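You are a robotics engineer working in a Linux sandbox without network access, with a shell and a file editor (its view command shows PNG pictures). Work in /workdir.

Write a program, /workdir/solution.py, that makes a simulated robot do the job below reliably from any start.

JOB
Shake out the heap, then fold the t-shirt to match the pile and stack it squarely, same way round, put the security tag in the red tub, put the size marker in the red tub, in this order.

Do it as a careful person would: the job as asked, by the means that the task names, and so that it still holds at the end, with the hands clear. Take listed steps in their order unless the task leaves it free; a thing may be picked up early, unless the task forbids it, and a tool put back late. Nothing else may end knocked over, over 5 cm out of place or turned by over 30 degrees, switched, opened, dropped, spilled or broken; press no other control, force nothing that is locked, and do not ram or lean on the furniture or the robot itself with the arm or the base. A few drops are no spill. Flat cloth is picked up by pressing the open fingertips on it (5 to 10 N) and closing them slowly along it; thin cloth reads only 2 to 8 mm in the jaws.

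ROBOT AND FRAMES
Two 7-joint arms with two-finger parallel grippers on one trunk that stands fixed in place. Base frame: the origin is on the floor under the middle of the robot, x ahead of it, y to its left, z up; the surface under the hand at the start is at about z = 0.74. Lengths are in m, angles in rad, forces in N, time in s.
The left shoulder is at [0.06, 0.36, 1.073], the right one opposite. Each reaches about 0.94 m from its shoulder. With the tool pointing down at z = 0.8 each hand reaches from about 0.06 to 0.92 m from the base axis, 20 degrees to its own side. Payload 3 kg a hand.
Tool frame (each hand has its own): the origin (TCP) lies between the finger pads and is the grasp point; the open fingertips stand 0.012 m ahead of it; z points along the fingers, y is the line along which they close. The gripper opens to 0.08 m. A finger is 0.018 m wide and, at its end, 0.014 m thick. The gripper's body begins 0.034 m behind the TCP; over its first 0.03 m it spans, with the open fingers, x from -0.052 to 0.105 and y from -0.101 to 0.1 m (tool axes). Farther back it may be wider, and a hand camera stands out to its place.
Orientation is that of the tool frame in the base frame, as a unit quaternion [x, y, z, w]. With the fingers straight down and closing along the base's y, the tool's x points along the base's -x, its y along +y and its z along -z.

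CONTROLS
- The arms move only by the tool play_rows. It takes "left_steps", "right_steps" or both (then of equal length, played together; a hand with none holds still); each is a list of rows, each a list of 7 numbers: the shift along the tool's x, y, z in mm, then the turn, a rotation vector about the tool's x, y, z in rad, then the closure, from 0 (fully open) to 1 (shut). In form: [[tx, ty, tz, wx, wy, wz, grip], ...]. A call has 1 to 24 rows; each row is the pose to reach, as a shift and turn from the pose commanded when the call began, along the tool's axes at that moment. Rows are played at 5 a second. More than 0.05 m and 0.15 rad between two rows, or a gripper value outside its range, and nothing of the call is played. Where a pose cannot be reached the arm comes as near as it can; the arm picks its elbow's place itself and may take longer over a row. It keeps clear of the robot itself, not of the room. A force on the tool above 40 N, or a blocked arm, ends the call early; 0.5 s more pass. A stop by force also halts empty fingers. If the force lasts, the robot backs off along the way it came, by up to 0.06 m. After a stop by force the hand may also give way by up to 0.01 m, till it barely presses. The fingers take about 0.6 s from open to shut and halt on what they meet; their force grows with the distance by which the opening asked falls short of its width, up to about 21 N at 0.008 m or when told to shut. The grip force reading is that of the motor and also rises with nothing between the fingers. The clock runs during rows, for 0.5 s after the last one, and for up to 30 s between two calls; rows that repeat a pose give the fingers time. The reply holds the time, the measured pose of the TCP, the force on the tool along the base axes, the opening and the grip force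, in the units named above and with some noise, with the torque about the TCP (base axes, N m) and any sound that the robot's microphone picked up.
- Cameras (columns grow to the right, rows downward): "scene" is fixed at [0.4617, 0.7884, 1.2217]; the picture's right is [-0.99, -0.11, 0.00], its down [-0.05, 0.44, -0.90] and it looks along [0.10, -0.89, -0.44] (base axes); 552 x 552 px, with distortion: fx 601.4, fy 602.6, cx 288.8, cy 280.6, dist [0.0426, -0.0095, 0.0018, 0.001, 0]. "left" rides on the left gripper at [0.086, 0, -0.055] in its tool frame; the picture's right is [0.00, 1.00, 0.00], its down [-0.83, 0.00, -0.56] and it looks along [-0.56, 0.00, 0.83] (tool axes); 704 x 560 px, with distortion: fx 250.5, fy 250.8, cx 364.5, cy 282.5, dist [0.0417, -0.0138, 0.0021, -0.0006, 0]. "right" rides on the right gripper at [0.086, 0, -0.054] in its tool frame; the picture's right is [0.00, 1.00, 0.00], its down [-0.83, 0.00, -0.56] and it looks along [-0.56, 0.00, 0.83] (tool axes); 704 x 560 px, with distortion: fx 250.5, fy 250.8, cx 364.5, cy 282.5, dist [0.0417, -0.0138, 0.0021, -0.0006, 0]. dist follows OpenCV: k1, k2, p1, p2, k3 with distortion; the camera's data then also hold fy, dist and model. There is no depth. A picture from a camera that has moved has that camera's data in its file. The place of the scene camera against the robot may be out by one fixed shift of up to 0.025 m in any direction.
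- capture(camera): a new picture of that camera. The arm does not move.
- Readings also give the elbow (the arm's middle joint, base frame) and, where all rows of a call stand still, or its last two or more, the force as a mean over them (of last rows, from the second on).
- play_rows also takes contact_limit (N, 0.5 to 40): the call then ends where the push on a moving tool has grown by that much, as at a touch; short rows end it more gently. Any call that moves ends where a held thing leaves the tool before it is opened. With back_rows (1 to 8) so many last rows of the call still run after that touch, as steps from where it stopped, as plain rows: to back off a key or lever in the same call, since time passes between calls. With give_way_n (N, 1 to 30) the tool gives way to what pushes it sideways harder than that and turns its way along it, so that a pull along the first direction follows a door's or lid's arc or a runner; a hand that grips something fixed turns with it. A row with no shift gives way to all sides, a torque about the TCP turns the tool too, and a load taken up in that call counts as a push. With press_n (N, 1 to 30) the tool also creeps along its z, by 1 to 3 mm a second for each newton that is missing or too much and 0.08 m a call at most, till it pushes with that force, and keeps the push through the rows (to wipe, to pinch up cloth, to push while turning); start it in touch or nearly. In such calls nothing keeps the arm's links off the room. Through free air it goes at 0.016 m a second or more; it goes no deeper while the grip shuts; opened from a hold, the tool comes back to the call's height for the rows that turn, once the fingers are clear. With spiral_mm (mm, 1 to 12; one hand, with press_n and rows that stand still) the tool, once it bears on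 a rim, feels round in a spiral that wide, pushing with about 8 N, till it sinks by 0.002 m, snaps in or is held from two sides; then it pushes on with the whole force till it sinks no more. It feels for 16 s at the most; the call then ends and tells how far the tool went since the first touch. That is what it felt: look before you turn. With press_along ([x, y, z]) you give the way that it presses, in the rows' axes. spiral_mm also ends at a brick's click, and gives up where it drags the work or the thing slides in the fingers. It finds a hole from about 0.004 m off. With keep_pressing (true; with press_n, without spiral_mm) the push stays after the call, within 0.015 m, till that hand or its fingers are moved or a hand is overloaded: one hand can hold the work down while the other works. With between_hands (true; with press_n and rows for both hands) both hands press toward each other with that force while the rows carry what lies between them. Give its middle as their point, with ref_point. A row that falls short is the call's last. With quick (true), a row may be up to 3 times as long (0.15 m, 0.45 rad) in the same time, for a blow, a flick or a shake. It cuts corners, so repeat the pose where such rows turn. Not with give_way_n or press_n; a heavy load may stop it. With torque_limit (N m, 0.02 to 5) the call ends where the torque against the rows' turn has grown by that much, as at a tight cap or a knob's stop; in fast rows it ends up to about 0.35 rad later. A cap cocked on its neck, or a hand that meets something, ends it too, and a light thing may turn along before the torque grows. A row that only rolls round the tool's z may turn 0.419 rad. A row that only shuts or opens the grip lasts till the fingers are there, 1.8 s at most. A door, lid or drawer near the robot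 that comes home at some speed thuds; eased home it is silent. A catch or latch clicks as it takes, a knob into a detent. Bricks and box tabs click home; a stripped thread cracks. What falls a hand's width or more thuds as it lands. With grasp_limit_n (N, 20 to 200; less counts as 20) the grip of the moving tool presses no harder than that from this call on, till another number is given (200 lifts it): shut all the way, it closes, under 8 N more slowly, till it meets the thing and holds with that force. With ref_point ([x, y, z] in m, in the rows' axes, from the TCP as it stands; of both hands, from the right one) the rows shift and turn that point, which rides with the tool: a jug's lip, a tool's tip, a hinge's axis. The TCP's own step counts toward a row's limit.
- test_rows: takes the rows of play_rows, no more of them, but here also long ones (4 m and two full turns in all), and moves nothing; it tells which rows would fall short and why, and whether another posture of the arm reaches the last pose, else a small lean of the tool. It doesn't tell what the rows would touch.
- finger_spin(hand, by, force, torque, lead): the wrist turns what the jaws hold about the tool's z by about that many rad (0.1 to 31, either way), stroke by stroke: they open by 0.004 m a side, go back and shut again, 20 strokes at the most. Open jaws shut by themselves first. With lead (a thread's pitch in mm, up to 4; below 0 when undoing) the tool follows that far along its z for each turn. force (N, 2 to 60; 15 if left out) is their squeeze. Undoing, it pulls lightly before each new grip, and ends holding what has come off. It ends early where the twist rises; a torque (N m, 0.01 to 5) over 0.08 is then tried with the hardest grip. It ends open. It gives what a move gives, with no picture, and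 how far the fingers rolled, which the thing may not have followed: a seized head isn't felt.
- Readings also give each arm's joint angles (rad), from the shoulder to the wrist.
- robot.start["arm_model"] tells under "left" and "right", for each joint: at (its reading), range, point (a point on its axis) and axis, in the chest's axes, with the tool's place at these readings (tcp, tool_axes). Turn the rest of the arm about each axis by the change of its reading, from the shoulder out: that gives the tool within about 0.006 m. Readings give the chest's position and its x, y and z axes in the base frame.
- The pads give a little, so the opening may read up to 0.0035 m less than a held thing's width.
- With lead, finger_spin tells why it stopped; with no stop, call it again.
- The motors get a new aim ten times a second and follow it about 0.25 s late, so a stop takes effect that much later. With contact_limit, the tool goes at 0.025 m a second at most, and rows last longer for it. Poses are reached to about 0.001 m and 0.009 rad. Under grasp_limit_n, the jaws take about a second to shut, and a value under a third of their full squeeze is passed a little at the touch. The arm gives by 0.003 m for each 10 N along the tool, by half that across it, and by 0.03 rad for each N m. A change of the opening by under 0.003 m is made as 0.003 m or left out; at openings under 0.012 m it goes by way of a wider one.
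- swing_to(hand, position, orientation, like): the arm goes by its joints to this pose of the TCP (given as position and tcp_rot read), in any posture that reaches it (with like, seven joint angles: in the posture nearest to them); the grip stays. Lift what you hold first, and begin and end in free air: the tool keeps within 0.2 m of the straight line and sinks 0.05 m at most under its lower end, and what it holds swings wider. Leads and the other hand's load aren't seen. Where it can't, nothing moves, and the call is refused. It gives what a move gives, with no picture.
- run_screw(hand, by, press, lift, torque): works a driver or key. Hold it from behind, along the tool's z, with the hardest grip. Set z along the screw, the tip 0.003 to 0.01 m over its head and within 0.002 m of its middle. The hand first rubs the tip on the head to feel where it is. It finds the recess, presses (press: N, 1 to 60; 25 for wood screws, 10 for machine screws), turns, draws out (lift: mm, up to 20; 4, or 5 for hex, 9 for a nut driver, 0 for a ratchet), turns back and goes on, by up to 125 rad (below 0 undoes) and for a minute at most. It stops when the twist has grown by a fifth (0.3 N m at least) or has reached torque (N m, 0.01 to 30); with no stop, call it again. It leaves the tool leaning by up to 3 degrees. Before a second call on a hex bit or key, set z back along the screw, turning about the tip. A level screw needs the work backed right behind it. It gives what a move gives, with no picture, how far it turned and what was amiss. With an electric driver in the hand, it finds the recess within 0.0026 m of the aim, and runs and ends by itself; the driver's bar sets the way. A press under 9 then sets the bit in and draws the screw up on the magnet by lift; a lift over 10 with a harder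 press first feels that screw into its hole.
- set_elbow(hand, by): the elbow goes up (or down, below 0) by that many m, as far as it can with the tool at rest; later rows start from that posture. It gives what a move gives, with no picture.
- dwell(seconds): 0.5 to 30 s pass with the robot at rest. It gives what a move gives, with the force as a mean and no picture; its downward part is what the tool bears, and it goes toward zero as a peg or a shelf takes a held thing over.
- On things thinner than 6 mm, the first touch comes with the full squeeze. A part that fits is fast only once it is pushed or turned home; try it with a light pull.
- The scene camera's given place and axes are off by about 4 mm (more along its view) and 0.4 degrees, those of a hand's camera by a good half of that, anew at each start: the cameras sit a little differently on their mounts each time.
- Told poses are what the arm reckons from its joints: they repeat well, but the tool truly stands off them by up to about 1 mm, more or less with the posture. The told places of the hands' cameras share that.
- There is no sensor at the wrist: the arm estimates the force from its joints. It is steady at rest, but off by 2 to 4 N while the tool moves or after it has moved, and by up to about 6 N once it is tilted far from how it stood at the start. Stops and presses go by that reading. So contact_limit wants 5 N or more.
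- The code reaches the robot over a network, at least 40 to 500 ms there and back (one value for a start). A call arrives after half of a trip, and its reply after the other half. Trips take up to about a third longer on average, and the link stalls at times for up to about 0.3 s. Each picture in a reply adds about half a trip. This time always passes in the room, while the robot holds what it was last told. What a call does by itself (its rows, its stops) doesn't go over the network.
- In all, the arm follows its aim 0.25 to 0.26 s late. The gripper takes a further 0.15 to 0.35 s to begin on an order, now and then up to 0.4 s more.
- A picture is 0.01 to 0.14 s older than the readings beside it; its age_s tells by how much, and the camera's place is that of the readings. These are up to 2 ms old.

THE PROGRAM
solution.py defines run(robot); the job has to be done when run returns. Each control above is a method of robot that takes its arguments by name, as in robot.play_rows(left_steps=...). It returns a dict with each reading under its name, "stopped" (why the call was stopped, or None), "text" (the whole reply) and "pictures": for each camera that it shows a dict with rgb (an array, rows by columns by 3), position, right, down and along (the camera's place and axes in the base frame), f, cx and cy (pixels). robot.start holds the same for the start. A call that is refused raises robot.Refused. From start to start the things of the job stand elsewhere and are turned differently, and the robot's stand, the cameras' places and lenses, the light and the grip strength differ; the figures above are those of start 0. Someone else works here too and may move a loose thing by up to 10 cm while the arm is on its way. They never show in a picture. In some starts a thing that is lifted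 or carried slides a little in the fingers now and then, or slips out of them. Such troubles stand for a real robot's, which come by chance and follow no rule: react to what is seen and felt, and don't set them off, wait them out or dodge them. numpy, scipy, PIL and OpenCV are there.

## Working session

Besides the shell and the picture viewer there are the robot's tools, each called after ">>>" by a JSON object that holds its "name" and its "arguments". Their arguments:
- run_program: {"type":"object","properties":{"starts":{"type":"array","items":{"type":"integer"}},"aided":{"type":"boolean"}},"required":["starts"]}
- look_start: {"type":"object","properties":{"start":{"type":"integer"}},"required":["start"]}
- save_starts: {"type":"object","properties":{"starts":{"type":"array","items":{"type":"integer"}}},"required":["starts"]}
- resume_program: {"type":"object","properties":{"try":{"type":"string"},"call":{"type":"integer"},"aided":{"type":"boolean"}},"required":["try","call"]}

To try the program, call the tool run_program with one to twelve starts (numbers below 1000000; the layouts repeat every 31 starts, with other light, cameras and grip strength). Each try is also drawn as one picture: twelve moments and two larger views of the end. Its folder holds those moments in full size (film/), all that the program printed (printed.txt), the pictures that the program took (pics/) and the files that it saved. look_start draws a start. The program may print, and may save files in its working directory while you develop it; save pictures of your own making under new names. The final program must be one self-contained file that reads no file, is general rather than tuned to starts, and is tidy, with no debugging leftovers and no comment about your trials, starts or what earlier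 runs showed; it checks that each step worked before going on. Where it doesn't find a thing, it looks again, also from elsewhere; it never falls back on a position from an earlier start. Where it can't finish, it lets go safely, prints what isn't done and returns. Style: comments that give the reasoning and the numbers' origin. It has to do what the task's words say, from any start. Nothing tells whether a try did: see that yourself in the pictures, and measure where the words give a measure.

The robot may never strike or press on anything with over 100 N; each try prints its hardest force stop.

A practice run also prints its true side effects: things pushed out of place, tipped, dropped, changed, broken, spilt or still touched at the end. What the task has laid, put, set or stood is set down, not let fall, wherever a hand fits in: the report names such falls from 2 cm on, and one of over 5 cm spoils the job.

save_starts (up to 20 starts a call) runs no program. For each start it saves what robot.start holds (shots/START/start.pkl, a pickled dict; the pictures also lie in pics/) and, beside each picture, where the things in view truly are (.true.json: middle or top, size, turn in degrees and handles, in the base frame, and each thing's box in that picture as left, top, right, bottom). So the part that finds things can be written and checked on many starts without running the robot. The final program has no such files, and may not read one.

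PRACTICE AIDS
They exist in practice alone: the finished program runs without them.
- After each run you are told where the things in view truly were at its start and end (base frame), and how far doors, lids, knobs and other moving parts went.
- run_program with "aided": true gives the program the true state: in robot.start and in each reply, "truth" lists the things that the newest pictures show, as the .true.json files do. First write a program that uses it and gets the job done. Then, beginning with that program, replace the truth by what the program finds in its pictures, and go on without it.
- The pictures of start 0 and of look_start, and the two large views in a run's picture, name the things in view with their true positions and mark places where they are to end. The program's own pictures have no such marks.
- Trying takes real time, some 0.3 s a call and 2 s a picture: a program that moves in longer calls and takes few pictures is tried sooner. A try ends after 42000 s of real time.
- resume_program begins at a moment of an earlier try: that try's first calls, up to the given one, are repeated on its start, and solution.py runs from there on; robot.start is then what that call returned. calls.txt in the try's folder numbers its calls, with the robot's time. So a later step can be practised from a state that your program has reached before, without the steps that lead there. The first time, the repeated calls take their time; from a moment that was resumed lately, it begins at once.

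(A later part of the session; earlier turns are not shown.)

```bash
cd /workdir; cat src/c_job.py | sed -n 1,420p
```

```text
# ---------------------------------------------------------------- the work place


def swung(point, angle):
    """A point turned about the right shoulder, so that it stays as far within that arm's reach."""
    pivot = SHOULDER["right"][:2]
    return pivot + turn(angle * UP)[:2, :2] @ (np.array(point) - pivot)


class Line:
    """A track for two hands that hold the shirt side by side.

    The right hand's runs from `far` inward to the table's edge, between the pile and the limit of its reach.
    `drift` bends the tracks to the left; `skew` turns the pair at the near end, till it is parallel to the edge.
    """

    def __init__(self, far, direction, swing, drift=0.0, skew=0.0):
        self.far = swung(far, swing)
        self.inward = heading(direction + swing)
        self.across = left_of(-self.inward)
        self.drift, self.skew = drift, skew

    def point(self, run, width=0.0):
        between = heading(bearing(self.across) + np.interp(run, (0.22, 0.43), (0, self.skew)))
        return self.far + run * (self.inward + self.drift * self.across) + width * between


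class Table:
    """Where the pile and the table's edge are, and the looks and single moves that the steps are made of."""

    def __init__(self, arms):
        self.arms = arms
        self.pile = None
        self.left_turn = 0.0  # the left hand's yaw at which the cloth runs untwisted to the right hand
        self.set_edge(NOMINAL_EDGE)

    def set_edge(self, edge):
        """Lay out the work places. They lie about 0.72 left of the right shoulder and swing with the edge."""
        self.edge = edge
        swing = -max(edge - NOMINAL_EDGE - 0.005, 0) / 0.72
        self.station = swung([0.445, 0.40], swing)  # where the right hand can pinch, clear of the pile
        self.wide_line = Line([0.665, 0.24], 2.741, swing, drift=0.08)
        self.hem_line = Line([0.70, 0.25], 2.678, swing / 2, skew=0.3)
        self.fold_line = Line([0.70, 0.25], 2.678, swing / 2, drift=-0.04)

    def picture_from(self, position):
        """A picture from the left hand, leant back so that its camera, which looks 0.6 askew, sees more below."""
        position, here = np.array(position), self.arms.position("left")
        rise = [(at(here, 0.85),)] if here[2] < 0.85 else []
        self.arms.move(left=rise + [(position, reaching("left", position, tool(0, -0.25)), OPEN, 0.1)])
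        return self.arms.look("left")

    def survey(self, y=0.55):
        """The shirt on the table; if it isn't seen, look again from farther left."""
        try:
            return Cloth(self.picture_from([0.66, y, 1.12]), self.pile, self.edge)
        except Mishap:
            return Cloth(self.picture_from([0.58, y + 0.2, 1.15]), self.pile, self.edge)

    def locate_pile(self):
        """Measure the pile from right above, where an error in its height does no harm."""
        guesses = [self.pile.centre] if self.pile else []
        for guess in guesses + [np.array([0.58, y]) for y in (0.1, 0.25, -0.05)]:
            for _ in range(2):
                pile = find_pile(self.picture_from(at(guess + [0.07, 0], 1.07)))
                if pile is None:
                    break
                if length(pile.centre - guess) < 0.04:
                    self.pile = pile
                    log("pile", pile.centre.round(3), round(bearing(pile.along), 3), round(pile.long, 3), round(pile.wide, 3), T_pile())  #dev
                    return
                guess = pile.centre
        raise Mishap("the pile was not found")

    def locate_edge(self):
        self.set_edge(find_edge(self.picture_from([0.56, 0.3, 1.05]), NOMINAL_EDGE + 0.02, 0.06))
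        log("edge", self.edge)  #dev

    def pile_left(self):
        return self.pile.corners()[:, 1].max()

    # Postures drift over long series of rows, so the arms go back to known ones by their joints.

    def park_right(self):
        self.arms.swing("right", [0.45, -0.28, 1.05], FINGERS_DOWN, [0, 0, 0, 2.2, 0, 0.95, 0])

    def ready_right(self, angle=0.65):
        position = at(SHOULDER["right"][:2] + 0.66 * heading(angle), 0.99)
        self.arms.swing("right", position, stretched_right(position, 0.6), [angle - 0.1, 0.6, 0, 1.8, -0.3, 0.3, -2.7])

    def home_left(self, y=0.4):
        self.arms.swing("left", [0.6, y, 1.12], tool(0, -0.25), [-0.05, 0.4, 0, 1.4, 0, 1.6, -0.05])

    def move_right(self, position, pace=0.03):
        position = np.array(position)
        self.arms.move(right=[(position, stretched_right(position), None, pace)])

    def holds(self, hand):
        """Shut on nothing, the jaws read 0.0005 at most."""
        if DRY: return self.arms.grip[hand] == SHUT  #dev
        return self.arms.grip[hand] == SHUT and self.arms.gap(hand) > 0.0009

    def check_hold(self, *hands):
        for hand in hands:
            if not self.holds(hand):
                raise Mishap(f"the shirt is not in the {hand} hand")

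    def press(self, hand, poses):
        """Play poses while bearing down on the cloth with 7 N, the middle of the range for a pinch."""
        self.arms.play({hand: poses}, press_n=7, press_along=list(map(float, poses[0][1].T @ -UP)))

    def pinch(self, hand, xy, rot, gap, floor=TABLE_Z):
        """Set the fingertips on flat cloth `gap` apart and close them; tells whether they took it."""
        arms, grip, back = self.arms, opening(gap), -rot[:, 2]
        lower_edge = 0.009 * np.sign(np.round(rot[2, 0], 2)) * rot[:, 0]  # leaning fingers touch with an edge
        touch = at(xy, floor + 0.004) + FINGERTIP * back + lower_edge
        arms.move(**{hand: [(touch + 0.1 * back, rot, grip, 0.1), (touch + 0.025 * back,),
                            (touch + 0.003 * back, None, None, 0.012)]})
        here = arms.position(hand)
        self.press(hand, [(here, rot, grip)] * 4 + [(here, rot, SHUT)])
        log("pinch", hand[0], T_what(xy), f"g{arms.gap(hand) * 1000:.1f}")  #dev
        return self.holds(hand) and arms.gap(hand) < 0.02

    def pinch_left(self, xy, closing, gap=0.04, later=0.0, travel=(0, 0)):
        """Pinch in a posture from which the hand can then turn by `later` and move by `travel`."""
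        yaw = left_yaw(xy, closing, later)
        self.left_turn = yaw + later
        return self.pinch("left", xy, left_tool(yaw, at(xy, 0.755), at(xy + travel, 0.768)), gap)

    def right_can_pinch(self, xy):
        """The place must be at the far end of that arm's reach, on the table, with the gripper's body off the pile."""
        body = xy + np.array([[0.072, -0.08], [0.0, -0.045]])
        return (0.79 < length(xy - SHOULDER["right"][:2]) < 0.866 and length(xy - self.station) < 0.12
                and xy[0] > self.edge + 0.008 and self.pile.outside(body).min() > 0.012)

    def pinch_right(self, xy, gap):
        lean = np.interp(length(xy - SHOULDER["right"][:2]), (0.8, 0.86), (0.3, 0.6))
        return self.pinch("right", xy, stretched_right(at(xy, 0), lean), gap)

    def pinch_outline(self, choose, cloth=None, paired=False):
        """Pinch, with the left hand, the point of the outline that `choose` picks; after a miss, look again.

        With `paired` the right hand holds the shirt too, and the two are going to lift it side by side.
        """
        for attempt in range(4):
            cloth = cloth or self.survey()
            point = choose(cloth)
            on_table = cloth.points[cloth.points[:, 0] > self.edge + 0.03]
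            if point[0] < self.edge + 0.004 and attempt < 2 and len(on_table):
                # It hangs over the edge, where there is nothing to press on: draw it up first.
                self.stroke(on_table[length(on_table - point).argmin()], np.array([0.08, 0.0]))
            else:
                from_right = point - self.arms.position("right")[:2]
                if length(from_right) < 0.2 or from_right[1] < 0.12:
                    raise Mishap("the place to pinch is not clear to the left of the other hand")
                later = wrap(bearing(self.hem_line.across) - bearing(from_right)) if paired else 0.0
                inward = cloth.inward(point)
                if self.pinch_left(point + (0.014 + 0.004 * attempt) * inward, inward, later=later):
                    return point
                self.arms.move(left=[(None, None, AJAR)])
            cloth = None
        raise Mishap("the cloth could not be pinched")

    def stroke(self, xy, shift, spin=0.0, gap=0.03, closing=None, floor=TABLE_Z):
        """Slide cloth over the table, and turn it by `spin`, under the left hand's open fingertips."""
        arms, grip = self.arms, opening(gap)
        yaw = left_yaw(xy, left_of(shift) if closing is None else closing, spin)
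        rot = left_tool(yaw, at(xy, 0.755), at(xy + shift, 0.755))
        arms.move(left=[(at(xy, 0.85), rot, grip, 0.1), (at(xy, floor + 0.035),),
                        (at(xy, floor + 0.019), None, None, 0.012)])
        z = arms.position("left")[2]
        # Three still rows let the push build up before the slide begins.
        shares = [0] * 3 + list(np.linspace(0, 1, int(max(length(shift) / 0.015, abs(spin) / 0.05)) + 2)) + [1]
        self.press("left", [(at(xy + k * shift, z), turn(k * spin * UP) @ rot, grip) for k in shares])
        log("stroke", xy.round(2), shift.round(2), round(spin, 2))  #dev

    def release(self, **wipes):
        """Open a little, move the fingers on by `wipes` to lay the pinched tuft flat, and lift them off."""
        arms = self.arms
        arms.move(**{hand: [(None, None, opening(0.0225))] for hand in wipes})
        ends = {hand: arms.position(hand) + at(wipe, 0) for hand, wipe in wipes.items()}
        arms.move(**{hand: [(end, None, None, 0.012), (end - 0.09 * arms.rotation(hand)[:, 2],)]
                     for hand, end in ends.items()})

    def shake(self, xy, drop):
        """Lift cloth that hangs `drop` long from the left hand clear of the table, and jerk it down and up twice."""
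        top = at(xy, TABLE_Z + drop + 0.04)
        rot = reaching("left", top + 0.02 * UP, tool(-0.6))
        here = self.arms.position("left")
        self.arms.move(left=[(at(here, max(here[2], 0.9)), None, None, 0.05), (top, rot, None, 0.08)])
        jerks = (-0.1, -0.1, 0.02, 0.02, -0.1, -0.1, 0, 0, 0, 0)
        self.arms.play({"left": [(top + dz * UP, rot, SHUT) for dz in jerks]}, quick=True)
        self.check_hold("left")

    def shake_and_trail(self, drop=LONGEST_HANG):
        """Shake the shirt and lay it down drawn out, away from the pile. Returns where the held end lies.

        What hung lowest is then the other end, and lies free to be pinched alone.
        """
        start = np.array([0.56, min(self.pile_left() + 0.06, 0.3)])
        way = unit(np.array([0.1, 1.0]))
        self.shake(start, drop)
        end = at(start + (drop + 0.07) * way, 0.77)
        self.arms.move(left=[(at(start + 0.11 * way, TABLE_Z + drop - 0.02),),
                             (end - at(0.03 * way, 0), reaching("left", end, tool(-0.6)), None, 0.06), (end,),
                             (None, None, AJAR)])
        return end[:2]

    def release_right(self):
        """Open the right hand just above the laid shirt and draw it back over the pile."""
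        arms = self.arms
        arms.move(right=[(None, None, AJAR)])
        here = arms.position("right")
        back = here - 0.05 * arms.rotation("right")[:, 2]
        clear = at(here[:2] - 0.13 * unit((here - SHOULDER["right"])[:2]), 0.95)
        arms.move(right=[(back, None, None, 0.03), (clear, stretched_right(clear, 0.25), None, 0.07)])
        self.ready_right()

    def withdraw(self):
        """From any state, bring both hands up and clear; a shirt that is still held is laid on the table."""
        arms = self.arms
        holder = next((hand for hand in SIDE if self.holds(hand)), None)
        arms.move(**{hand: [(None, None, min(arms.grip[hand], 0.5))] for hand in SIDE if hand != holder})
        backs = {hand: arms.position(hand) - 0.04 * arms.rotation(hand)[:, 2] for hand in SIDE}
        try:
            arms.move(**{hand: [(p, None, None, 0.02), (at(p, max(p[2], 0.95)),)] for hand, p in backs.items()})
        except Mishap:  # an arm at the end of a joint's range gets away only by its joints, which needs free air
            if min(arms.position(hand)[2] for hand in SIDE) < 0.83:
                raise
        if holder == "right":
            self.home_left(0.75)
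            for position in (at(arms.position("right"), 1.2), [0.5, 0.43, 1.2], [0.5, 0.43, 1.0], [0.55, 0.36, 0.81]):
                self.move_right(position, 0.045)
            self.release_right()
        self.park_right()
        self.home_left()
        if holder == "left":
            arms.move(left=[(at(self.shake_and_trail(), 0.9),)])

    def pair_pose(self, line, run, z, width):
        """The right and the left hand's pose at this distance along a line."""
        right, left = at(line.point(run), z), at(line.point(run, width), z)
        return (right, stretched_right(right), SHUT), (left, reaching("left", left, tool(self.left_turn)), SHUT)

    def pair_to(self, line, width, *stops, pace=0.045):
        """Carry the shirt in both hands through stops (distance along the line, height)."""
        poses = [self.pair_pose(line, run, z, width) for run, z in stops]
        self.arms.move(right=[(*right, pace) for right, _ in poses], left=[(*left, pace) for _, left in poses])

    def lift_pair(self, width):
        arms = self.arms
        right, left = self.pair_pose(self.hem_line, 0.22, HANGING_Z, width)
        lifted = {hand: at(arms.position(hand), max(arms.position(hand)[2], 0.88)) for hand in SIDE}
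        arms.move(right=[(lifted["right"], None, None, 0.06), (*right, 0.06)],
                  left=[(lifted["left"], None, None, 0.06), (*left, 0.06)])
        self.check_hold("left", "right")

    def lay_pair(self, line, width, runs, heights):
        """Lay the hanging shirt out. The hands travel farther than they sink, so that it is drawn smooth."""
        stops = [(np.interp(k, (0, 1), runs), np.interp(k ** 1.25, (0, 1), heights)) for k in np.linspace(0, 1, 14)[1:]]
        self.pair_to(line, width, *stops, pace=0.048)


# ---------------------------------------------------------------- step 1: shake out


def shake_out_heap(table):
    """Grip the heap in its middle, deeper after a miss, shake it, and take it again by a corner that then shows."""
    arms = table.arms
    for height in (0.072, 0.05, 0.03):  # the heap is about 0.1 high, and widest at half of that
        picture = table.picture_from([0.72, table.pile.centre[1] + 0.3, 1.1])
        centre = Cloth(picture, table.pile, table.edge, TABLE_Z + 0.045).points.mean(0)
        log("heap", centre.round(3), T_shirt())  #dev
        arms.move(left=[(at(centre, 0.9), reaching("left", at(centre, 0.9), tool()), opening(0.056), 0.1),
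                        (at(centre, TABLE_Z + height), None, None, 0.03), (None, None, SHUT)])
        if table.holds("left"):
            released = table.shake_and_trail(0.36)  # held by its middle, the shirt hangs shorter
            table.pinch_outline(lambda cloth: cloth.best(
                0.5 * cloth.outline[:, 0] - cloth.cover - (length(cloth.outline - released) < 0.1)))
            return
        arms.move(left=[(None, None, AJAR)])
    raise Mishap("the heap could not be gripped")


def take_far_end(table):
    """Shake, and take the end that hung lowest, till the shirt hangs 0.38 long, as it does only from a corner."""
    for _ in range(3):
        released = table.shake_and_trail()
        end = table.pinch_outline(lambda cloth: cloth.best(length(cloth.outline - released) - 0.15 * cloth.cover))
        if length(end - released) > 0.38:
            return


def hand_over(table):
    """The right hand takes the cloth just below the left fingertips. The hands lean apart, to clear each other."""
    arms = table.arms
    meet = np.array([0.55, 0.36, 0.975])
    out = unit(meet[:2] - SHOULDER["right"][:2])
    giving, taking = tool(bearing(out) - np.pi, 0.9), stretched_right(meet, 1.1)
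    grasp = meet + 0.018 * giving[:, 2] - 0.016 * UP + 0.004 * taking[:, 2]
    back = -at(out, 0)
    arms.move(left=[(meet, giving, None, 0.05), (None,)],
              right=[(grasp + 0.2 * back + 0.03 * UP, taking, 0.2, 0.05), (grasp + 0.1 * back, None, None, 0.1)])
    arms.move(right=[(grasp + 0.04 * back,), (grasp, None, None, 0.02), (None, None, SHUT)])
    log("handover", f"g{arms.gap('right') * 1000:.1f}")  #dev
    table.check_hold("right")
    arms.move(left=[(None, None, AJAR)])
    arms.move(left=[(meet - 0.07 * giving[:, 2],), ([0.63, 0.56, 1.1], tool(-1.0), OPEN, 0.1)])


def hold_diagonal(table):
    """Pass the held corner to the right hand, trailing the shirt, and pinch the opposite corner at its tail."""
    table.shake(np.array([0.62, 0.7]), LONGEST_HANG + 0.01)
    table.ready_right(1.0)
    hand_over(table)
    table.move_right([0.54, 0.28, 0.93])
    T_force("right")  #dev
    held = table.arms.position("right")[:2]
    table.pinch_outline(lambda cloth: cloth.best(
        length(cloth.outline - held) - 0.1 * cloth.cover - (cloth.outline[:, 1] < 0.45)), paired=True)


def pull_taut(table):
    """Lift the shirt by both hands and part them till it pulls with 5 N. Returns the width to hold it at."""
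    arms = table.arms

    def apart():
        return length(arms.position("left") - arms.position("right"))

    start = np.clip(apart() - 0.04, 0.22, 0.35)  # nearer than 0.22 the hands would meet
    table.lift_pair(start)
    if DRY: return 0.41  #dev
    widths = np.arange(start + 0.006, 0.42, 0.006)
    arms.play({"left": [table.pair_pose(table.hem_line, 0.22, HANGING_Z, w)[1] for w in widths]}, contact_limit=5)
    log("taut", round(start, 2), round(apart(), 3), "stop" * bool(arms.state["stopped"]))  #dev
    table.check_hold("left", "right")
    return max(0.22, apart() - (0.03 if arms.state["stopped"] else 0.005))


def lay_wide(table):
    """Lay the shirt down stretched between the hands; only the left lets go.

    Returns the cloth as it lies, and whether it is spread: the hem straight, and the body deep on both sides.
    """
    line, width = table.wide_line, pull_taut(table)
    table.pair_to(line, width, *[(0.34, HANGING_Z)] * 3, (0.33, 1.10))
    table.lay_pair(line, width, (0.33, 0.0), (1.10, 0.83))
    here = table.arms.position("left")
    rot = reaching("left", at(here, 0.77), tool(table.left_turn))
    table.arms.move(left=[(at(here, 0.768 + 0.1 * length(rot[:2, 2])), rot, None, 0.03)])  # higher if it leans
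    table.release(left=0.02 * line.across)
    cloth = table.survey()
    across, depth = (cloth.points - line.far) @ line.across, (cloth.points - line.far) @ line.inward
    right, left = (depth[abs(across - place) < 0.03].max(initial=0) for place in (0.08, width - 0.08))
    log("wide area", round(cloth.area, 3), "depths", round(right, 2), round(left, 2), "hem", round(fit_hem(cloth).misfit, 3))  #dev
    return cloth, min(right, left) > 0.15 and fit_hem(cloth).misfit < 0.012


def open_out(table):
    """From a corner in the left hand, get the shirt spread on the table with its hem toward the robot.

    A diagonal joins a sleeve and a hem corner. If the right hand has the sleeve, the other sleeve comes to lie
    at the near left. If it has the hem corner, that is the other hem corner, and a sleeve hangs lowest from it.
    """
    line = table.wide_line

    def near_left(cloth):
        return cloth.corner(line.inward + 0.9 * line.across)

    for _ in range(5):
        T_cap()  #dev
        hold_diagonal(table)
        cloth, spread = lay_wide(table)
        blunt = cloth.cover[length(cloth.outline - near_left(cloth)).argmin()] > 0.35  # a fold, not a corner
        if not spread and not blunt:
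            table.pinch_outline(near_left, cloth, paired=True)
            _, spread = lay_wide(table)
        table.release_right()
        if spread:
            return
        table.park_right()
        if blunt:
            log("blunt")  #dev
            table.pinch_outline(lambda cloth: cloth.best(cloth.outline @ line.inward - 0.5 * cloth.cover))
        else:
            table.pinch_outline(near_left)
            take_far_end(table)
    raise Mishap("the shirt did not open out")


# ---------------------------------------------------------------- step 2: fold


def take_hem(table):
    """Pinch both hem corners, 0.013 inside their edges, after sliding the right one into that hand's reach."""
    for _ in range(6):
        cloth = table.survey()
        fit = fit_hem(cloth)
        right, left = (cloth.corner(side * fit.side - fit.up, fit.point(0, 0.15 * side)) for side in (-1, 1))
        log("hem", round(fit.misfit, 3), right.round(3), left.round(3))  #dev
        if fit.misfit > 0.06:
            raise Mishap("the hem does not lie free")
        across = unit(left - right)
        up = -left_of(across)
        spot = right + 0.013 * up + 0.012 * across
        shift = table.station - spot
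        if table.right_can_pinch(spot):
            if table.pinch_right(spot, 0.036):
                break
            table.release(right=(0, 0))
            table.ready_right()
        # Cloth can only be pulled, so each stroke starts on the side toward which the corner is to go.
        elif shift @ across > 0.015 and spot[0] > table.edge + 0.008:
            table.stroke(left + 0.025 * (up - across), (shift @ across + 0.005) * across)
        elif shift @ up > 0:
            table.stroke(right + 0.07 * up + 0.03 * across, shift + 0.01 * up)
        else:
            table.stroke(right + 0.025 * (up + across), shift)
```

```bash
cd /workdir; cat src/c_job.py | sed -n 420,830p
```

```text
            table.stroke(right + 0.025 * (up + across), shift)
    else:
        raise Mishap("the right hem corner could not be pinched")
    later = wrap(bearing(table.hem_line.across) - bearing(across))
    for inset in (0.013, 0.02):
        if table.pinch_left(left + inset * up - 0.012 * across, up, 0.036, later):
            return
        table.release(left=(0, 0))
    raise Mishap("the left hem corner could not be pinched")


def lay_by_hem(table):
    """Hang the shirt in front of the table and draw it up over the edge, which strokes the sleeves out flat."""
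    line = table.hem_line
    table.lift_pair(HEM_HOLD)
    table.pair_to(line, HEM_HOLD, *[(0.44, HANGING_Z)] * 4, (0.43, 1.05))
    T_force("both")  #dev
    table.lay_pair(line, HEM_HOLD, (0.43, 0.012), (1.05, OVER_PILE_Z))
    table.check_hold("left", "right")


def put_down_hem(table):
    line = table.hem_line
    right, _ = table.pair_pose(line, 0.012, 0.78 if table.pile_left() < line.far[1] - 0.03 else OVER_PILE_Z, HEM_HOLD)
    _, left = table.pair_pose(line, 0.0, 0.768, HEM_HOLD)
    table.arms.move(right=[(*right, 0.02)], left=[(*left, 0.02)])
    table.release(left=-0.025 * line.inward, right=0.025 * heading(-0.9))
    table.move_right([0.55, 0.05, 0.98], 0.07)
    table.park_right()


def fold_in_half(table):
    """Carry the hem back over to the neck. If the front lies up, lay it down again instead and return False.

    Two thirds of the way over, the right camera looks down on the collar and sees both its side and its place.
    """
    line = table.fold_line
    arc = [(0.012 + 0.32 * (1 - np.cos(a)) / 2, np.interp(a, (0, np.pi), (OVER_PILE_Z, 0.778)) + 0.12 * np.sin(a))
           for a in np.linspace(0, np.pi, 17)]
    table.pair_to(line, HEM_HOLD, *arc[1:11])
    picture = table.arms.look("right")
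    neck = find_neck(picture, line.point(0.385, HEM_HOLD / 2), line.inward)
    front, _ = front_neckline(picture, neck - 0.02 * line.inward, line.inward)
    log("seams", round(float(front), 3), T_face(), "seen", neck.round(3), "nominal", line.point(0.385, HEM_HOLD / 2).round(3))  #dev
    if ANYFACE: front = 0  #dev
    if front > SEAM_SHOWS:
        table.pair_to(line, HEM_HOLD, *arc[9::-1])
        put_down_hem(table)
        return False
    # The pinched 0.03 of hem falls forward. It is to end another 0.03 short of the neck, level with the shoulders.
    direction = bearing(line.inward) + 0.01
    far = neck - (arc[-1][0] + 0.06) * heading(direction) + HEM_HOLD / 2 * left_of(heading(direction))
    table.pair_to(Line(far, direction, 0.0), HEM_HOLD, *arc[11:])
    table.check_hold("left", "right")
    table.release(left=0.035 * line.inward, right=0.035 * line.inward)
    table.move_right([0.5, 0.15, 0.98], 0.07)
    table.park_right()
    return True


def draw_onto_table(table):
    """Slide the halved shirt till no sleeve overhangs the edge or lies by the pile. Returns the cloth and its fit."""
    for _ in range(5):
        cloth = table.survey(0.5)
        fit = Fit(cloth, half_template, np.pi + np.arange(-0.7, 0.4, 0.02), 0.08)
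        skew, size = wrap(bearing(fit.up) - np.pi), fit.local(cloth.points)[0].max()
        log("fit", round(fit.misfit, 3), fit.point(0.21).round(3), round(skew, 2), "size", round(size, 3), "area", round(cloth.area, 3))  #dev
        if fit.misfit > 0.08 or not 0.2 < size < 0.26:
            raise Mishap("the shirt is not folded in half")
        overhang = table.edge - min(fit.point(0.2, BODY_HALF)[0], fit.point(size, 0.05)[0])
        # The outer finger needs 0.036 between the pile and the two ends of the cuff.
        crowding = 0.036 - min(table.pile.outside(fit.point(*end)) for end in ((0.035, 0.2), (0.13, 0.245)))
        if overhang < 0.003 and crowding < 0.008:
            return cloth, fit
        spin = np.clip(-skew, -0.35, 0.35)  # squaring it takes one sleeve off the edge, the other toward the pile
        shift = np.array([max(overhang + 0.02 - 0.1 * spin, 0.005), max(crowding + 0.01 + 0.08 * spin, 0.01)])
        table.stroke(fit.point(0.05, -0.02), shift, spin, FULL_GAP, fit.side, TABLE_Z + 0.004)
    raise Mishap("the shirt could not be drawn onto the table")


def fold_over(table, edge, travel, height, low):
    """Pinch a point of the outline and carry it over the cloth in an arc of this height, down to z = `low`."""
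    way = unit(travel)
    for inset in (0.014, 0.019, 0.024):
        if table.pinch_left(edge + inset * way, way, 0.03, travel=travel):
            break
        table.release(left=(0, 0))
    else:
        raise Mishap("a sleeve could not be pinched")
    start = table.arms.position("left")
    angles = np.linspace(0, np.pi, max(7, int(length(travel) / 0.018)))[1:]
    table.arms.move(left=[(at(start[:2] + travel * (1 - np.cos(a)) / 2,
                              np.interp(a, (0, np.pi), (start[2], low)) + height * np.sin(a)),) for a in angles])
    table.check_hold("left")
    table.release(left=min(0.045, 0.4 * length(travel) + 0.01) * way)


def fold_sides(table):
    """Fold each side in by its sleeve, which takes both layers of the body along."""
    cloth, fit = draw_onto_table(table)
    # Centre the folds on the collar, whose two tips stand out about 0.055 either side of the middle.
    up, side = fit.local(cloth.points)
    tips = [side[np.argmax(np.where(abs(s * side - 0.055) < 0.035, up + 0.15 * s * side, 0))] for s in (1, -1)]
    fit.origin = fit.point(0, np.clip(np.mean(tips), -0.015, 0.015))
    half = PACKET_HALF - 0.008  # a fold bulges out that far beyond its line
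    for sign, low in ((1, 0.773), (-1, 0.784)):  # the second sleeve is let go on top of the first
        up, side = fit.local(cloth.points)
        cuff = cloth.points[np.argmax(np.where((up > 0.075) & (up < 0.12), sign * side, 0))]
        depth = sign * fit.local(cuff)[1] - half
        # A mirror image would travel twice the depth, but the pinch and the bend use up 0.047 of cloth. Less is
        # used where the sleeve lies tucked in, so that the body's own edge is pinched.
        used = np.interp(depth + half, (0.185, 0.215), (0.028, 0.047))
        fold_over(table, cuff, -(2 * depth - used) * sign * fit.side, 0.55 * depth - 0.006, low)
        cloth = table.survey(0.5)
        up, side = fit.local(cloth.outline)
        log("profile", sign, round(depth, 3), round(half, 3), [int(1000 * (sign * side)[abs(up - h) < 0.015].max(initial=-0.1)) for h in (0.02, 0.07, 0.12, 0.17)])  #dev
        edge = (sign * side)[(up > 0.05) & (up < 0.17)].max(initial=0)
        if edge > PACKET_HALF + 0.035:
            raise Mishap("a sleeve did not fold in")
        half -= np.clip(0.7 * (edge - PACKET_HALF), -0.02, 0.02)  # the second fold makes up for the first one's error


def fold(table):
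    """From a corner in the left hand to a packet that lies on its front."""
    for _ in range(3):
        open_out(table)
        take_hem(table)
        lay_by_hem(table)
        if fold_in_half(table):
            fold_sides(table)
            return
        # With the other sleeve in the right hand, the shirt comes to lie the other way up.
        table.pinch_outline(lambda cloth: cloth.corner(0.3 * table.hem_line.inward + table.hem_line.across))
    raise Mishap("the shirt does not come to lie on its front")


# ---------------------------------------------------------------- step 3: stack


class Packet:
    """The folded shirt on its way from the table to the pile.

    A pinch from above would take only its top layers, so it is taken by its faces where it overhangs the table.
    """

    OVERHANG = 0.055  # enough for the fingers' length of 0.046, and too little to pull the packet down
    SPLAY = 0.35

    def __init__(self, table):
        self.table, self.arms = table, table.arms
        self.y = self.skew = self.size = self.width = None

    def slide_to_edge(self):
        """Slide and turn the packet till it lies square with its shoulders over the edge, where both hands reach."""
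        table = self.table
        goal_y = max(0.46, table.pile_left() + 0.125)
        for _ in range(6):
            picture = table.picture_from([table.edge + 0.14, goal_y, 1.03])
            table.set_edge(find_edge(picture, table.edge, 0.015))
            cloth = Cloth(picture, table.pile, table.edge, TABLE_Z + 0.012)
            fit = Fit(cloth, packet_template, np.pi + np.arange(-0.7, 0.5, 0.02), PACKET_LENGTH / 2)
            up, side = fit.local(cloth.points)
            shoulders = abs(abs(side) - 0.066) < 0.015
            # It spreads by 0.005 to 0.02 on the pile, and must then be within 0.025 of the pile's width.
            self.width = np.ptp(side)
            if fit.misfit > 0.15 or not 0.16 < self.width < 0.205:
                raise Mishap("the shirt is not folded to the pile's shape")
            crease, top = np.percentile(up[shoulders], (1, 99))
            self.size = self.size or top - crease  # measured at the first look, before its end droops
            end, self.skew = fit.point(crease + self.size), wrap(bearing(fit.up) - np.pi)
            goal = np.array([table.edge - self.OVERHANG, goal_y])
            log("packet", round(fit.misfit, 3), "skew", round(self.skew, 2), "size", round(top - crease, 3), round(np.ptp(side), 3), "off", (end - goal).round(3), "edge", round(table.edge, 3))  #dev
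            if abs(self.skew) < 0.07 and abs(end[0] - goal[0]) < 0.008 and abs(end[1] - goal[1]) < 0.015:
                self.y, self.size = end[1], self.size + end[0] - goal[0]
                return
            middle = end - 0.115 * fit.up
            table.stroke(middle, goal + [0.115, 0] - middle, -self.skew, FULL_GAP, fit.side, TABLE_Z + 0.008)
        raise Mishap("the folded shirt could not be slid to the table's edge")

    # A stop for the two hands is (point midway between them, yaw, pitch, pace).

    def at_edge(self, inward, z, pace=0.012, pitch=1.0, aside=0.0):
        return np.array([self.table.edge + inward, self.y + aside, z]), 0.0, pitch, pace

    def over_pile(self, along, above, pace=0.02, pitch=0.0, aside=0.0):
        """The hands keep a little to the right: the outer flap spreads to the left, the more the shorter it is."""
        pile = self.table.pile
        aside -= np.interp(self.width, (0.17, 0.182), (0.002, 0.005))
        xy = pile.centre + along * pile.along + aside * pile.across
        return at(xy, PILE_TOP + above), bearing(pile.along) - self.skew, pitch, pace

    @staticmethod
    def pose(hand, stop, apart, splay=SPLAY):
        middle, yaw, pitch, _ = stop
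        return middle + at(SIDE[hand] * apart / 2 * left_of(heading(yaw)), 0), splayed(hand, yaw, pitch, splay)

    def move(self, grip, *stops, wider=0.0, splay=SPLAY):
        # Each grip goes 0.023 inside a side fold, where it pins the flap too; 0.132 is the hands' least.
        apart = np.clip(self.width - 0.046, 0.132, 0.15) + wider
        self.arms.move(**{hand: [(*self.pose(hand, stop, apart, splay), grip, stop[3]) for stop in stops]
                          for hand in SIDE})

    def swing_to_edge(self, hand, posture):
        """The wrist ends close to the trunk, and a way there may be refused; then offer places with more room."""
        for inward, z, apart in ((-0.05, 0.86, 0.22), (-0.05, 0.86, 0.26), (-0.01, 0.86, 0.28), (0.02, 0.88, 0.3)):
            try:
                return self.arms.swing(hand, *self.pose(hand, self.at_edge(inward, z), apart), posture)
            except Mishap:
                log("refused", hand)  #dev
                continue
        raise Mishap(f"the {hand} arm found no way to the table's edge")

    def take(self):
        """Scoop the drooping shoulders up on the lower fingers, follow them in over the edge, and shut."""
        arms, edge = self.arms, self.at_edge
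        arms.move(left=[([0.55, 0.6, 1.05], tool(-0.8), OPEN, 0.1)])
        # With the elbows out, both arms get from here to the pile within their joints' ranges.
        self.swing_to_edge("right", [1.75, 1.1, -0.7, 1.4, -0.8, 0.2, 0.65])
        self.swing_to_edge("left", [-2.15, 1.25, 0.85, 2.65, -0.3, -0.1, -3.0])
        self.move(OPEN, edge(-0.055, 0.84, 0.03), edge(-0.055, 0.8, 0.03), edge(-0.049, 0.764, 0.02))
        arms.look("left")  #dev
        # On this path the lower fingertip rounds the table's edge some 0.005 clear of it.
        self.move(OPEN, edge(-0.03, 0.749), edge(-0.015, 0.751), edge(0.001, 0.765), edge(0.002, 0.785),
                  edge(0.016, 0.799))
        arms.look("left")  #dev
        arms.move(**{hand: [(None, None, SHUT)] for hand in SIDE})
        log("packet gaps", arms.gap("left"), arms.gap("right"))  #dev
        for hand in SIDE:
            if arms.gap(hand) < 0.0055:  # all layers read 0.006 to 0.01; while one hand holds, the other goes deeper
                deeper = arms.position(hand) + 0.012 * arms.rotation(hand)[:, 2]
                arms.move(**{hand: [(None, None, opening(0.04))]})
                arms.move(**{hand: [(deeper, None, None, 0.006), (None, None, SHUT)]})
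                log("again", hand, arms.gap(hand))  #dev
        self.table.check_hold("left", "right")

    def drape(self):
        """Hang the packet over the pile's near edge and lay it down taut, turning about its crease."""
        edge, over = self.at_edge, self.over_pile
        self.move(SHUT, edge(0.03, 0.86, 0.02, 0.65, -0.01)); self.arms.look("left"); self.arms.look("right"); log("lifted", self.y, self.skew, self.size, self.width)  #dev
        self.move(SHUT, edge(0.03, 0.86, 0.02, 0.65, -0.01), edge(0.04, 0.95, 0.02, 0.3, -0.04),
                  edge(0.04, 1.03, 0.03, 0.1, -0.08), *[over(-0.09, 0.265, 0.03)] * 2)
        # The overhang is in the fingers, and the bend under their tips uses up another 0.013.
        crease, radius = np.array([0.007 - self.size / 2, 0.012]), self.size - self.OVERHANG - 0.013
        arc = [crease + radius * heading(angle) for angle in np.linspace(1.9, 0.18, 10)]
        # Coming in from the right, the outer flap, which hangs ajar, is brushed shut by the pile's edge.
        asides = np.interp(range(len(arc)), (0, 2.5), (-0.04, 0))
        self.move(SHUT, *[over(arc[0][0], 0.225, 0.015, aside=asides[0])] * 3)
        self.arms.look("left")  #dev
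        T_snap(self.arms, "hang")  #dev
        self.table.check_hold("left", "right")
        self.move(SHUT, *[over(*point, 0.016, aside=aside) for point, aside in zip(arc[:4], asides)]); self.arms.look("left")  #dev
        self.move(SHUT, *[over(*point, 0.016) for point in arc[4:7]]); self.arms.look("left"); arc = arc[7:]; asides *= 0  #dev
        self.move(SHUT, *[over(*point, 0.016, aside=aside) for point, aside in zip(arc, asides)])
        self.arms.look("left")  #dev
        T_snap(self.arms, "laid")  #dev
        # The shoulders stand upright in the jaws, and the near fingers wipe them over. Opened, the hands need a
        # little more room between them.
        along, above = arc[-1]
        self.move(opening(0.036), over(along, above))
        self.move(opening(0.036), over(along + 0.072, 0.035, 0.012, 0.15), over(along + 0.072, 0.1, 0.04, 0.15),
                  wider=0.006, splay=self.SPLAY + 0.04)
        self.arms.move(right=[(self.arms.position("right") + [-0.08, -0.12, 0.08],)])
        self.table.park_right()
        T_snap(self.arms, "wiped")  #dev

    def smooth_collar(self):
        """The collar lay between the hands and may still stand up. Pass over it at the packet's height of 0.02."""
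        stops = [self.over_pile(along, above, pace, 0.15) for along, above, pace in (
            (0.03, 0.09, 0.04), (0.045, 0.044, 0.02), (0.12, 0.032, 0.012), (0.12, 0.13, 0.04))]
        self.arms.move(left=[(*self.pose("left", stop, 0.01), opening(0.014), stop[3]) for stop in stops])
        self.table.home_left()


def collar_offset(table, z):
    """How far, along and across the pile, a front neckline at this height is out of place; None if none shows.

    On a neatly folded shirt it dips to 0.042 from the centre.
    """
    pile = table.pile
    neck = pile.centre + 0.07 * pile.along
    front, seam = front_neckline(table.picture_from(at(neck + [0.04, 0], 0.97)), neck, pile.along, z)
    astray = seam - (pile.centre + 0.042 * pile.along)
    log("seam", round(float(front), 3), np.round([astray @ pile.along, astray @ pile.across], 3))  #dev
    return np.array([astray @ pile.along, astray @ pile.across]) if front > SEAM_SHOWS else None


def lies_beside_pile(table):
    try:
        return table.survey(0.45).area > 0.02  # even a tight heap covers that much
    except Mishap:
        return False


class Stack:
    """The pile with the shirt on it, as it is seen now from above. A fold is widest at half its height of 0.026."""

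    def __init__(self, table):
        self.pile = pile = table.pile
        picture = table.picture_from(at(pile.centre + [0.07, 0], 1.07))
        view = TopView(picture, pile.centre, (0.2, 0.2), PILE_TOP + 0.013)
        blobs = view.blobs(view.blue(), 0.02)
        if not blobs:
            raise Mishap("the pile is not where it was")
        self.points = view.xy[blobs[0]]
        self.box = Box(self.points)
        self.fill = len(self.points) * view.cell ** 2 / (self.box.long * self.box.wide)
        self.collar = collar_offset(table, PILE_TOP + 0.026)

    def correction(self):
        """The shift and the turn that would square the shirt.

        Where the shirt falls short, the pile makes the outline. So that shows only part of a turn, and the collar
        tells better how far along the shirt lies.
        """
        pile = self.pile
        across = (self.box.centre - pile.centre) @ pile.across
        askew = wrap(4 * (bearing(self.box.along) - bearing(pile.along))) / 4
        return -self.collar[0] * pile.along - across * pile.across, -1.3 * askew

    def flaw(self):
        """What is wrong with the stack, or None. A neat shirt fills 0.9 of its rectangle, as the shoulders slope."""
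        if self.collar is None or abs(self.collar).max() > TOLERANCE:
            return "the collar does not show in the middle on top"
        if max(self.pile.outside(self.points).max(), self.box.wide - PILE_WIDTH) > TOLERANCE or self.fill < 0.85:
            return "the shirt does not lie squarely on the pile"
        return None


def square_up(table):
    """Slide the shirt into place on the pile. Returns what is then still wrong with the stack, or None."""
    if lies_beside_pile(table):  # from above, the bare pile would pass for a good stack
        raise Mishap("the shirt is not on the pile")
    stack = Stack(table)
    for k in range(2):
        log("stack", stack.flaw(), round(stack.box.long, 3), round(stack.box.wide, 3), round(stack.fill, 2))  #dev
        if stack.collar is None:
            break
        shift, spin = stack.correction()
        if k == 0 and length(shift) < 0.012: shift, spin = 0.018 * table.pile.along * np.random.choice([-1, 1]) + 0.008 * table.pile.across, np.random.choice([-0.1, 0.1])  #dev
        if length(shift) < 0.006 and abs(spin) < 0.04:
            break
        table.stroke(stack.box.centre - 0.01 * table.pile.along, shift, spin, FULL_GAP, table.pile.across, PILE_TOP + 0.008)
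        log("squared", shift.round(3), round(spin, 3))  #dev
        stack = Stack(table)
    log("stack", stack.flaw(), round(stack.box.long, 3), round(stack.box.wide, 3), round(stack.fill, 2))  #dev
    T_snap(table.arms, "end")  #dev
    return stack.flaw()


def take_off_pile(table):
    """Pinch the shirt's chest, which is loose enough to come up alone, and lay the shirt beside the pile."""
    for along in (0.03, 0.0, 0.06):
        if table.pinch("left", table.pile.centre + along * table.pile.along, tool(-0.6), 0.05, PILE_TOP + 0.008):
            table.arms.move(left=[(at(table.arms.position("left"), 1.1), None, None, 0.03)])
            table.shake_and_trail(0.4)
            return
        table.release(left=(0, 0))
    raise Mishap("the shirt could not be taken off the pile")


def fold_and_stack(table):
    """Steps 1 to 3. After a mishap or a poor stack, shake the shirt out again, for about half an hour in all."""
    table.park_right()
    table.locate_pile()
    if collar_offset(table, PILE_TOP) is None:
        print("The pile shows no collar at its far end, so the shirt may not come to lie the same way round.")
    table.locate_edge()
    carried = False  # whether the shirt has been carried over the pile, so that it may lie there
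    for attempt in range(1, ATTEMPTS + 1):
        last = attempt == ATTEMPTS or table.arms.state["time"] > 1400  # an attempt takes about 400 s
        try:
            if attempt == 1:
                shake_out_heap(table)
            else:
                table.withdraw()
                if carried and not lies_beside_pile(table):
                    take_off_pile(table)
                    table.locate_pile()
                table.pinch_outline(lambda cloth: cloth.best(0.3 * cloth.outline[:, 0] - cloth.cover))
                take_far_end(table)
            carried = False
            fold(table)
            table.locate_pile()
            packet = Packet(table)
            packet.slide_to_edge()
            packet.take()
            T_force("packet")  #dev
            carried = True
            packet.drape()
            packet.smooth_collar()
            trouble = square_up(table)
            T_force("checked")  #dev
            log("flaw", trouble)  #dev
        except Mishap as mishap:
            log("MISHAP", mishap)  #dev
            if last:
                raise
            trouble = mishap
        if trouble is None:
            return
        if last:
            print(f"Not done as asked: {trouble}.")
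            return
        print(f"Beginning again because {trouble}.")
```

```bash
cd /workdir; for d in runs/057_*; do echo == $d; grep -n -i "packet\|lifted\|stack\|square\|scoop\|flaw\|mishap\|Not done" $d/log.txt | cut -c1-200 | tail -12; done
```

```text
== runs/057_start218
37:[ 189.7s c81 r1805] packet 0.026 skew -0.12 size 0.205 0.174 off [0.093 0.048] edge 0.422
40:[ 197.8s c85 r1894] packet 0.041 skew 0.02 size 0.19 0.176 off [-0.005 -0.002] edge 0.422
43:[ 218.6s c93 r1987] packet gaps 0.0024 0.0027
48:[ 231.0s c100 r2192] lifted 0.45796480080623936 0.019999999999999574 0.20024067063201006 0.17648476650734446
64:[ 270.5s c126 r2536] stack the shirt does not lie squarely on the pile 0.229 0.225 0.82
66:[ 275.9s c128 r2574] squared [ 0.015 -0.016] -0.347
70:[ 279.1s c132 r2587] stack the shirt does not lie squarely on the pile 0.233 0.22 0.83
72:[ 283.9s c134 r2614] squared [ 0.008 -0.009] -0.198
76:[ 287.6s c138 r2626] stack the shirt does not lie squarely on the pile 0.236 0.214 0.83
79:[ 287.6s c139 r2627] flaw the shirt does not lie squarely on the pile
== runs/057_start220
41:[ 188.0s c87 r1668] packet 0.009 skew -0.04 size 0.22 0.18 off [0.088 0.088] edge 0.421
44:[ 196.2s c91 r1766] packet 0.014 skew 0.04 size 0.203 0.179 off [-0.002 -0.005] edge 0.422
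47:[ 217.2s c99 r1854] packet gaps 0.0086 0.0092
50:[ 218.7s c102 r1889] lifted 0.4553831460545746 0.040000000000000924 0.2174429115771403 0.17881736300613343
66:[ 256.5s c128 r2325] stack None 0.231 0.188 0.93
68:[ 260.8s c130 r2389] squared [-0.019  0.004] -0.1
72:[ 263.9s c134 r2411] stack None 0.226 0.189 0.92
73:[ 263.9s c134 r2411] stack None 0.226 0.189 0.92
76:[ 263.9s c135 r2412] flaw None
== runs/057_start221
41:[ 184.8s c87 r1690] packet 0.013 skew -0.02 size 0.215 0.173 off [0.097 0.07 ] edge 0.423
44:[ 193.3s c91 r1784] packet 0.026 skew 0.02 size 0.194 0.175 off [-0.005 -0.002] edge 0.424
47:[ 213.6s c99 r1876] packet gaps 0.0088 0.0042
51:[ 218.7s c104 r1970] lifted 0.4577513238555807 0.019999999999999574 0.20998255614966493 0.17480514516110462
67:[ 259.1s c130 r2439] stack None 0.227 0.188 0.92
69:[ 263.8s c132 r2489] squared [0.018 0.009] 0.1
73:[ 267.0s c136 r2507] stack None 0.226 0.19 0.92
75:[ 271.9s c138 r2557] squared [-0.012  0.002] -0.186
79:[ 275.0s c142 r2571] stack None 0.227 0.189 0.91
82:[ 275.0s c143 r2572] flaw None
== runs/057_start226
41:[ 191.1s c87 r1763] packet 0.019 skew 0.0 size 0.206 0.172 off [0.101 0.096] edge 0.42
44:[ 199.9s c91 r1869] packet 0.038 skew 0.02 size 0.187 0.175 off [-0.004 -0.002] edge 0.42
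47:[ 220.2s c99 r1964] packet gaps 0.0076 0.005
51:[ 224.8s c104 r2063] lifted 0.45794671110701735 0.019999999999999574 0.20234924430851026 0.17528511316174464
67:[ 262.3s c130 r2491] stack None 0.223 0.18 0.9
69:[ 266.5s c132 r2536] squared [0.018 0.008] -0.032
73:[ 269.9s c136 r2550] stack None 0.219 0.179 0.92
74:[ 269.9s c136 r2550] stack None 0.219 0.179 0.92
77:[ 269.9s c137 r2551] flaw None
== runs/057_start229
40:[ 188.6s c85 r1724] packet 0.021 skew -0.02 size 0.213 0.196 off [0.097 0.05 ] edge 0.421
43:[ 196.6s c89 r1819] packet 0.044 skew 0.02 size 0.193 0.195 off [-0.003 -0.002] edge 0.42
46:[ 219.8s c97 r1979] packet gaps 0.0089 0.0091
49:[ 221.2s c100 r2017] lifted 0.4578016211487384 0.019999999999999574 0.21031349773640867 0.1946811532942762
65:[ 256.6s c126 r2453] stack the collar does not show in the middle on top 0.239 0.21 0.89
67:[ 261.0s c128 r2498] squared [-0.027 -0.007] 0.147
71:[ 263.8s c132 r2517] stack the shirt does not lie squarely on the pile 0.23 0.212 0.9
72:[ 263.8s c132 r2517] stack the shirt does not lie squarely on the pile 0.23 0.212 0.9
75:[ 263.8s c133 r2518] flaw the shirt does not lie squarely on the pile
== runs/057_start230
38:[ 179.5s c83 r1567] packet 0.013 skew -0.16 size 0.221 0.175 off [0.081 0.041] edge 0.418
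41:[ 187.4s c87 r1659] packet 0.025 skew 0.02 size 0.199 0.177 off [-0.007 -0.002] edge 0.42
44:[ 207.3s c95 r1766] packet gaps 0.0104 0.0046
48:[ 212.3s c100 r1867] lifted 0.45764303251305977 0.019999999999999574 0.21447387308917548 0.17696473450798447
64:[ 255.6s c127 r2403] stack None 0.229 0.185 0.93
66:[ 260.1s c129 r2454] squared [0.017 0.01 ] 0.1
70:[ 264.3s c133 r2474] stack the collar does not show in the middle on top 0.235 0.187 0.91
72:[ 269.7s c135 r2532] squared [-0.02  -0.003] -0.182
76:[ 272.8s c139 r2550] stack None 0.23 0.186 0.92
79:[ 272.8s c140 r2551] flaw None
== runs/057_start231
38:[ 179.0s c83 r1581] packet 0.012 skew -0.12 size 0.214 0.179 off [0.088 0.025] edge 0.425
41:[ 186.5s c87 r1679] packet 0.022 skew 0.02 size 0.195 0.182 off [-0.006  0.002] edge 0.426
44:[ 205.2s c95 r1763] packet gaps 0.008 0.0061
47:[ 206.7s c98 r1795] lifted 0.4617849617988545 0.019999999999999574 0.20809327902850033 0.18244356921395727
63:[ 247.6s c125 r2211] stack the shirt does not lie squarely on the pile 0.236 0.212 0.85
65:[ 252.5s c127 r2293] squared [-0.022  0.007] -0.266
69:[ 255.9s c131 r2332] stack the shirt does not lie squarely on the pile 0.231 0.205 0.88
71:[ 260.2s c133 r2391] squared [-0.008  0.005] -0.144
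75:[ 263.0s c137 r2413] stack the shirt does not lie squarely on the pile 0.23 0.205 0.88
78:[ 263.0s c138 r2414] flaw the shirt does not lie squarely on the pile
== runs/057_start235
52:[ 220.5s c106 r2375] packet 0.025 skew -0.02 size 0.214 0.173 off [0.095 0.11 ] edge 0.419
55:[ 229.4s c110 r2467] packet 0.038 skew 0.02 size 0.195 0.171 off [0.    0.002] edge 0.418
58:[ 251.1s c118 r2544] packet gaps 0.0099 0.009
61:[ 252.7s c121 r2573] lifted 0.46174110388487694 0.019999999999999574 0.21447809200943885 0.170845942467825
77:[ 291.3s c147 r2806] stack None 0.227 0.178 0.93
79:[ 296.0s c149 r2836] squared [0.019 0.006] 0.1
83:[ 299.1s c153 r2847] stack None 0.222 0.181 0.93
85:[ 303.3s c155 r2874] squared [-0.014 -0.003] -0.008
89:[ 306.6s c159 r2888] stack None 0.224 0.181 0.93
92:[ 306.6s c160 r2889] flaw None
== runs/057_start236
37:[ 175.5s c81 r1848] packet 0.015 skew -0.1 size 0.225 0.173 off [0.08  0.039] edge 0.417
40:[ 183.3s c85 r1933] packet 0.029 skew 0.02 size 0.205 0.173 off [-0.003 -0.002] edge 0.417
43:[ 203.6s c93 r2002] packet gaps 0.0084 0.0078
46:[ 205.2s c96 r2044] lifted 0.45757331342616064 0.019999999999999574 0.2216133610501369 0.17328551314841148
62:[ 244.3s c122 r2457] stack None 0.233 0.175 0.94
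64:[ 248.9s c124 r2509] squared [-0.018  0.008] -0.1
68:[ 251.8s c128 r2528] stack the shirt does not lie squarely on the pile 0.234 0.176 0.94
69:[ 251.8s c128 r2528] stack the shirt does not lie squarely on the pile 0.234 0.176 0.94
72:[ 251.8s c129 r2529] flaw the shirt does not lie squarely on the pile
== runs/057_start242
37:[ 193.4s c81 r1793] packet 0.015 skew -0.14 size 0.223 0.173 off [0.083 0.043] edge 0.419
40:[ 200.6s c85 r1876] packet 0.029 skew 0.02 size 0.2 0.175 off [-0.005 -0.002] edge 0.419
43:[ 222.1s c93 r1996] packet gaps 0.0097 0.008
46:[ 223.6s c96 r2043] lifted 0.45765302152782333 0.019999999999999574 0.21742377651563177 0.17480514516110462
62:[ 262.3s c122 r2494] stack None 0.239 0.189 0.92
64:[ 267.0s c124 r2543] squared [0.018 0.009] -0.1
68:[ 270.1s c128 r2560] stack the collar does not show in the middle on top 0.234 0.19 0.92
70:[ 274.9s c130 r2592] squared [-0.024 -0.007] 0.134
74:[ 278.9s c134 r2607] stack None 0.233 0.189 0.93
77:[ 278.9s c135 r2608] flaw None
== runs/057_start243
42:[ 210.1s c94 r2072] packet 0.013 skew -0.12 size 0.211 0.186 off [0.087 0.044] edge 0.419
45:[ 218.8s c98 r2180] packet 0.029 skew 0.02 size 0.197 0.191 off [-0.002 -0.002] edge 0.42
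48:[ 239.6s c106 r2280] packet gaps 0.0086 0.0092
51:[ 241.1s c109 r2330] lifted 0.4578133184111316 0.019999999999999574 0.20831938037322656 0.19100193193470322
67:[ 283.0s c135 r2649] stack None 0.227 0.203 0.92
69:[ 287.6s c137 r2678] squared [-0.018  0.008] -0.1
73:[ 290.9s c141 r2692] stack the shirt does not lie squarely on the pile 0.224 0.204 0.92
75:[ 295.5s c143 r2718] squared [ 0.017 -0.005] 0.072
79:[ 298.8s c147 r2730] stack None 0.222 0.203 0.93
82:[ 298.8s c148 r2731] flaw None
== runs/057_start247
37:[ 175.0s c81 r1525] packet 0.008 skew -0.1 size 0.216 0.176 off [0.083 0.026] edge 0.42
40:[ 182.5s c85 r1614] packet 0.022 skew 0.02 size 0.195 0.181 off [-0.004 -0.002] edge 0.42
43:[ 202.8s c93 r1724] packet gaps 0.01 0.007
46:[ 204.2s c96 r1761] lifted 0.4577816295357676 0.019999999999999574 0.21208971257890424 0.18072395053433077
62:[ 239.8s c122 r2153] stack None 0.227 0.186 0.94
64:[ 244.2s c124 r2217] squared [0.018 0.008] 0.1
68:[ 247.0s c128 r2242] stack the collar does not show in the middle on top 0.223 0.188 0.94
70:[ 251.4s c130 r2313] squared [-0.016 -0.004] -0.144
74:[ 254.2s c134 r2336] stack None 0.224 0.187 0.94
77:[ 254.2s c135 r2337] flaw None
```

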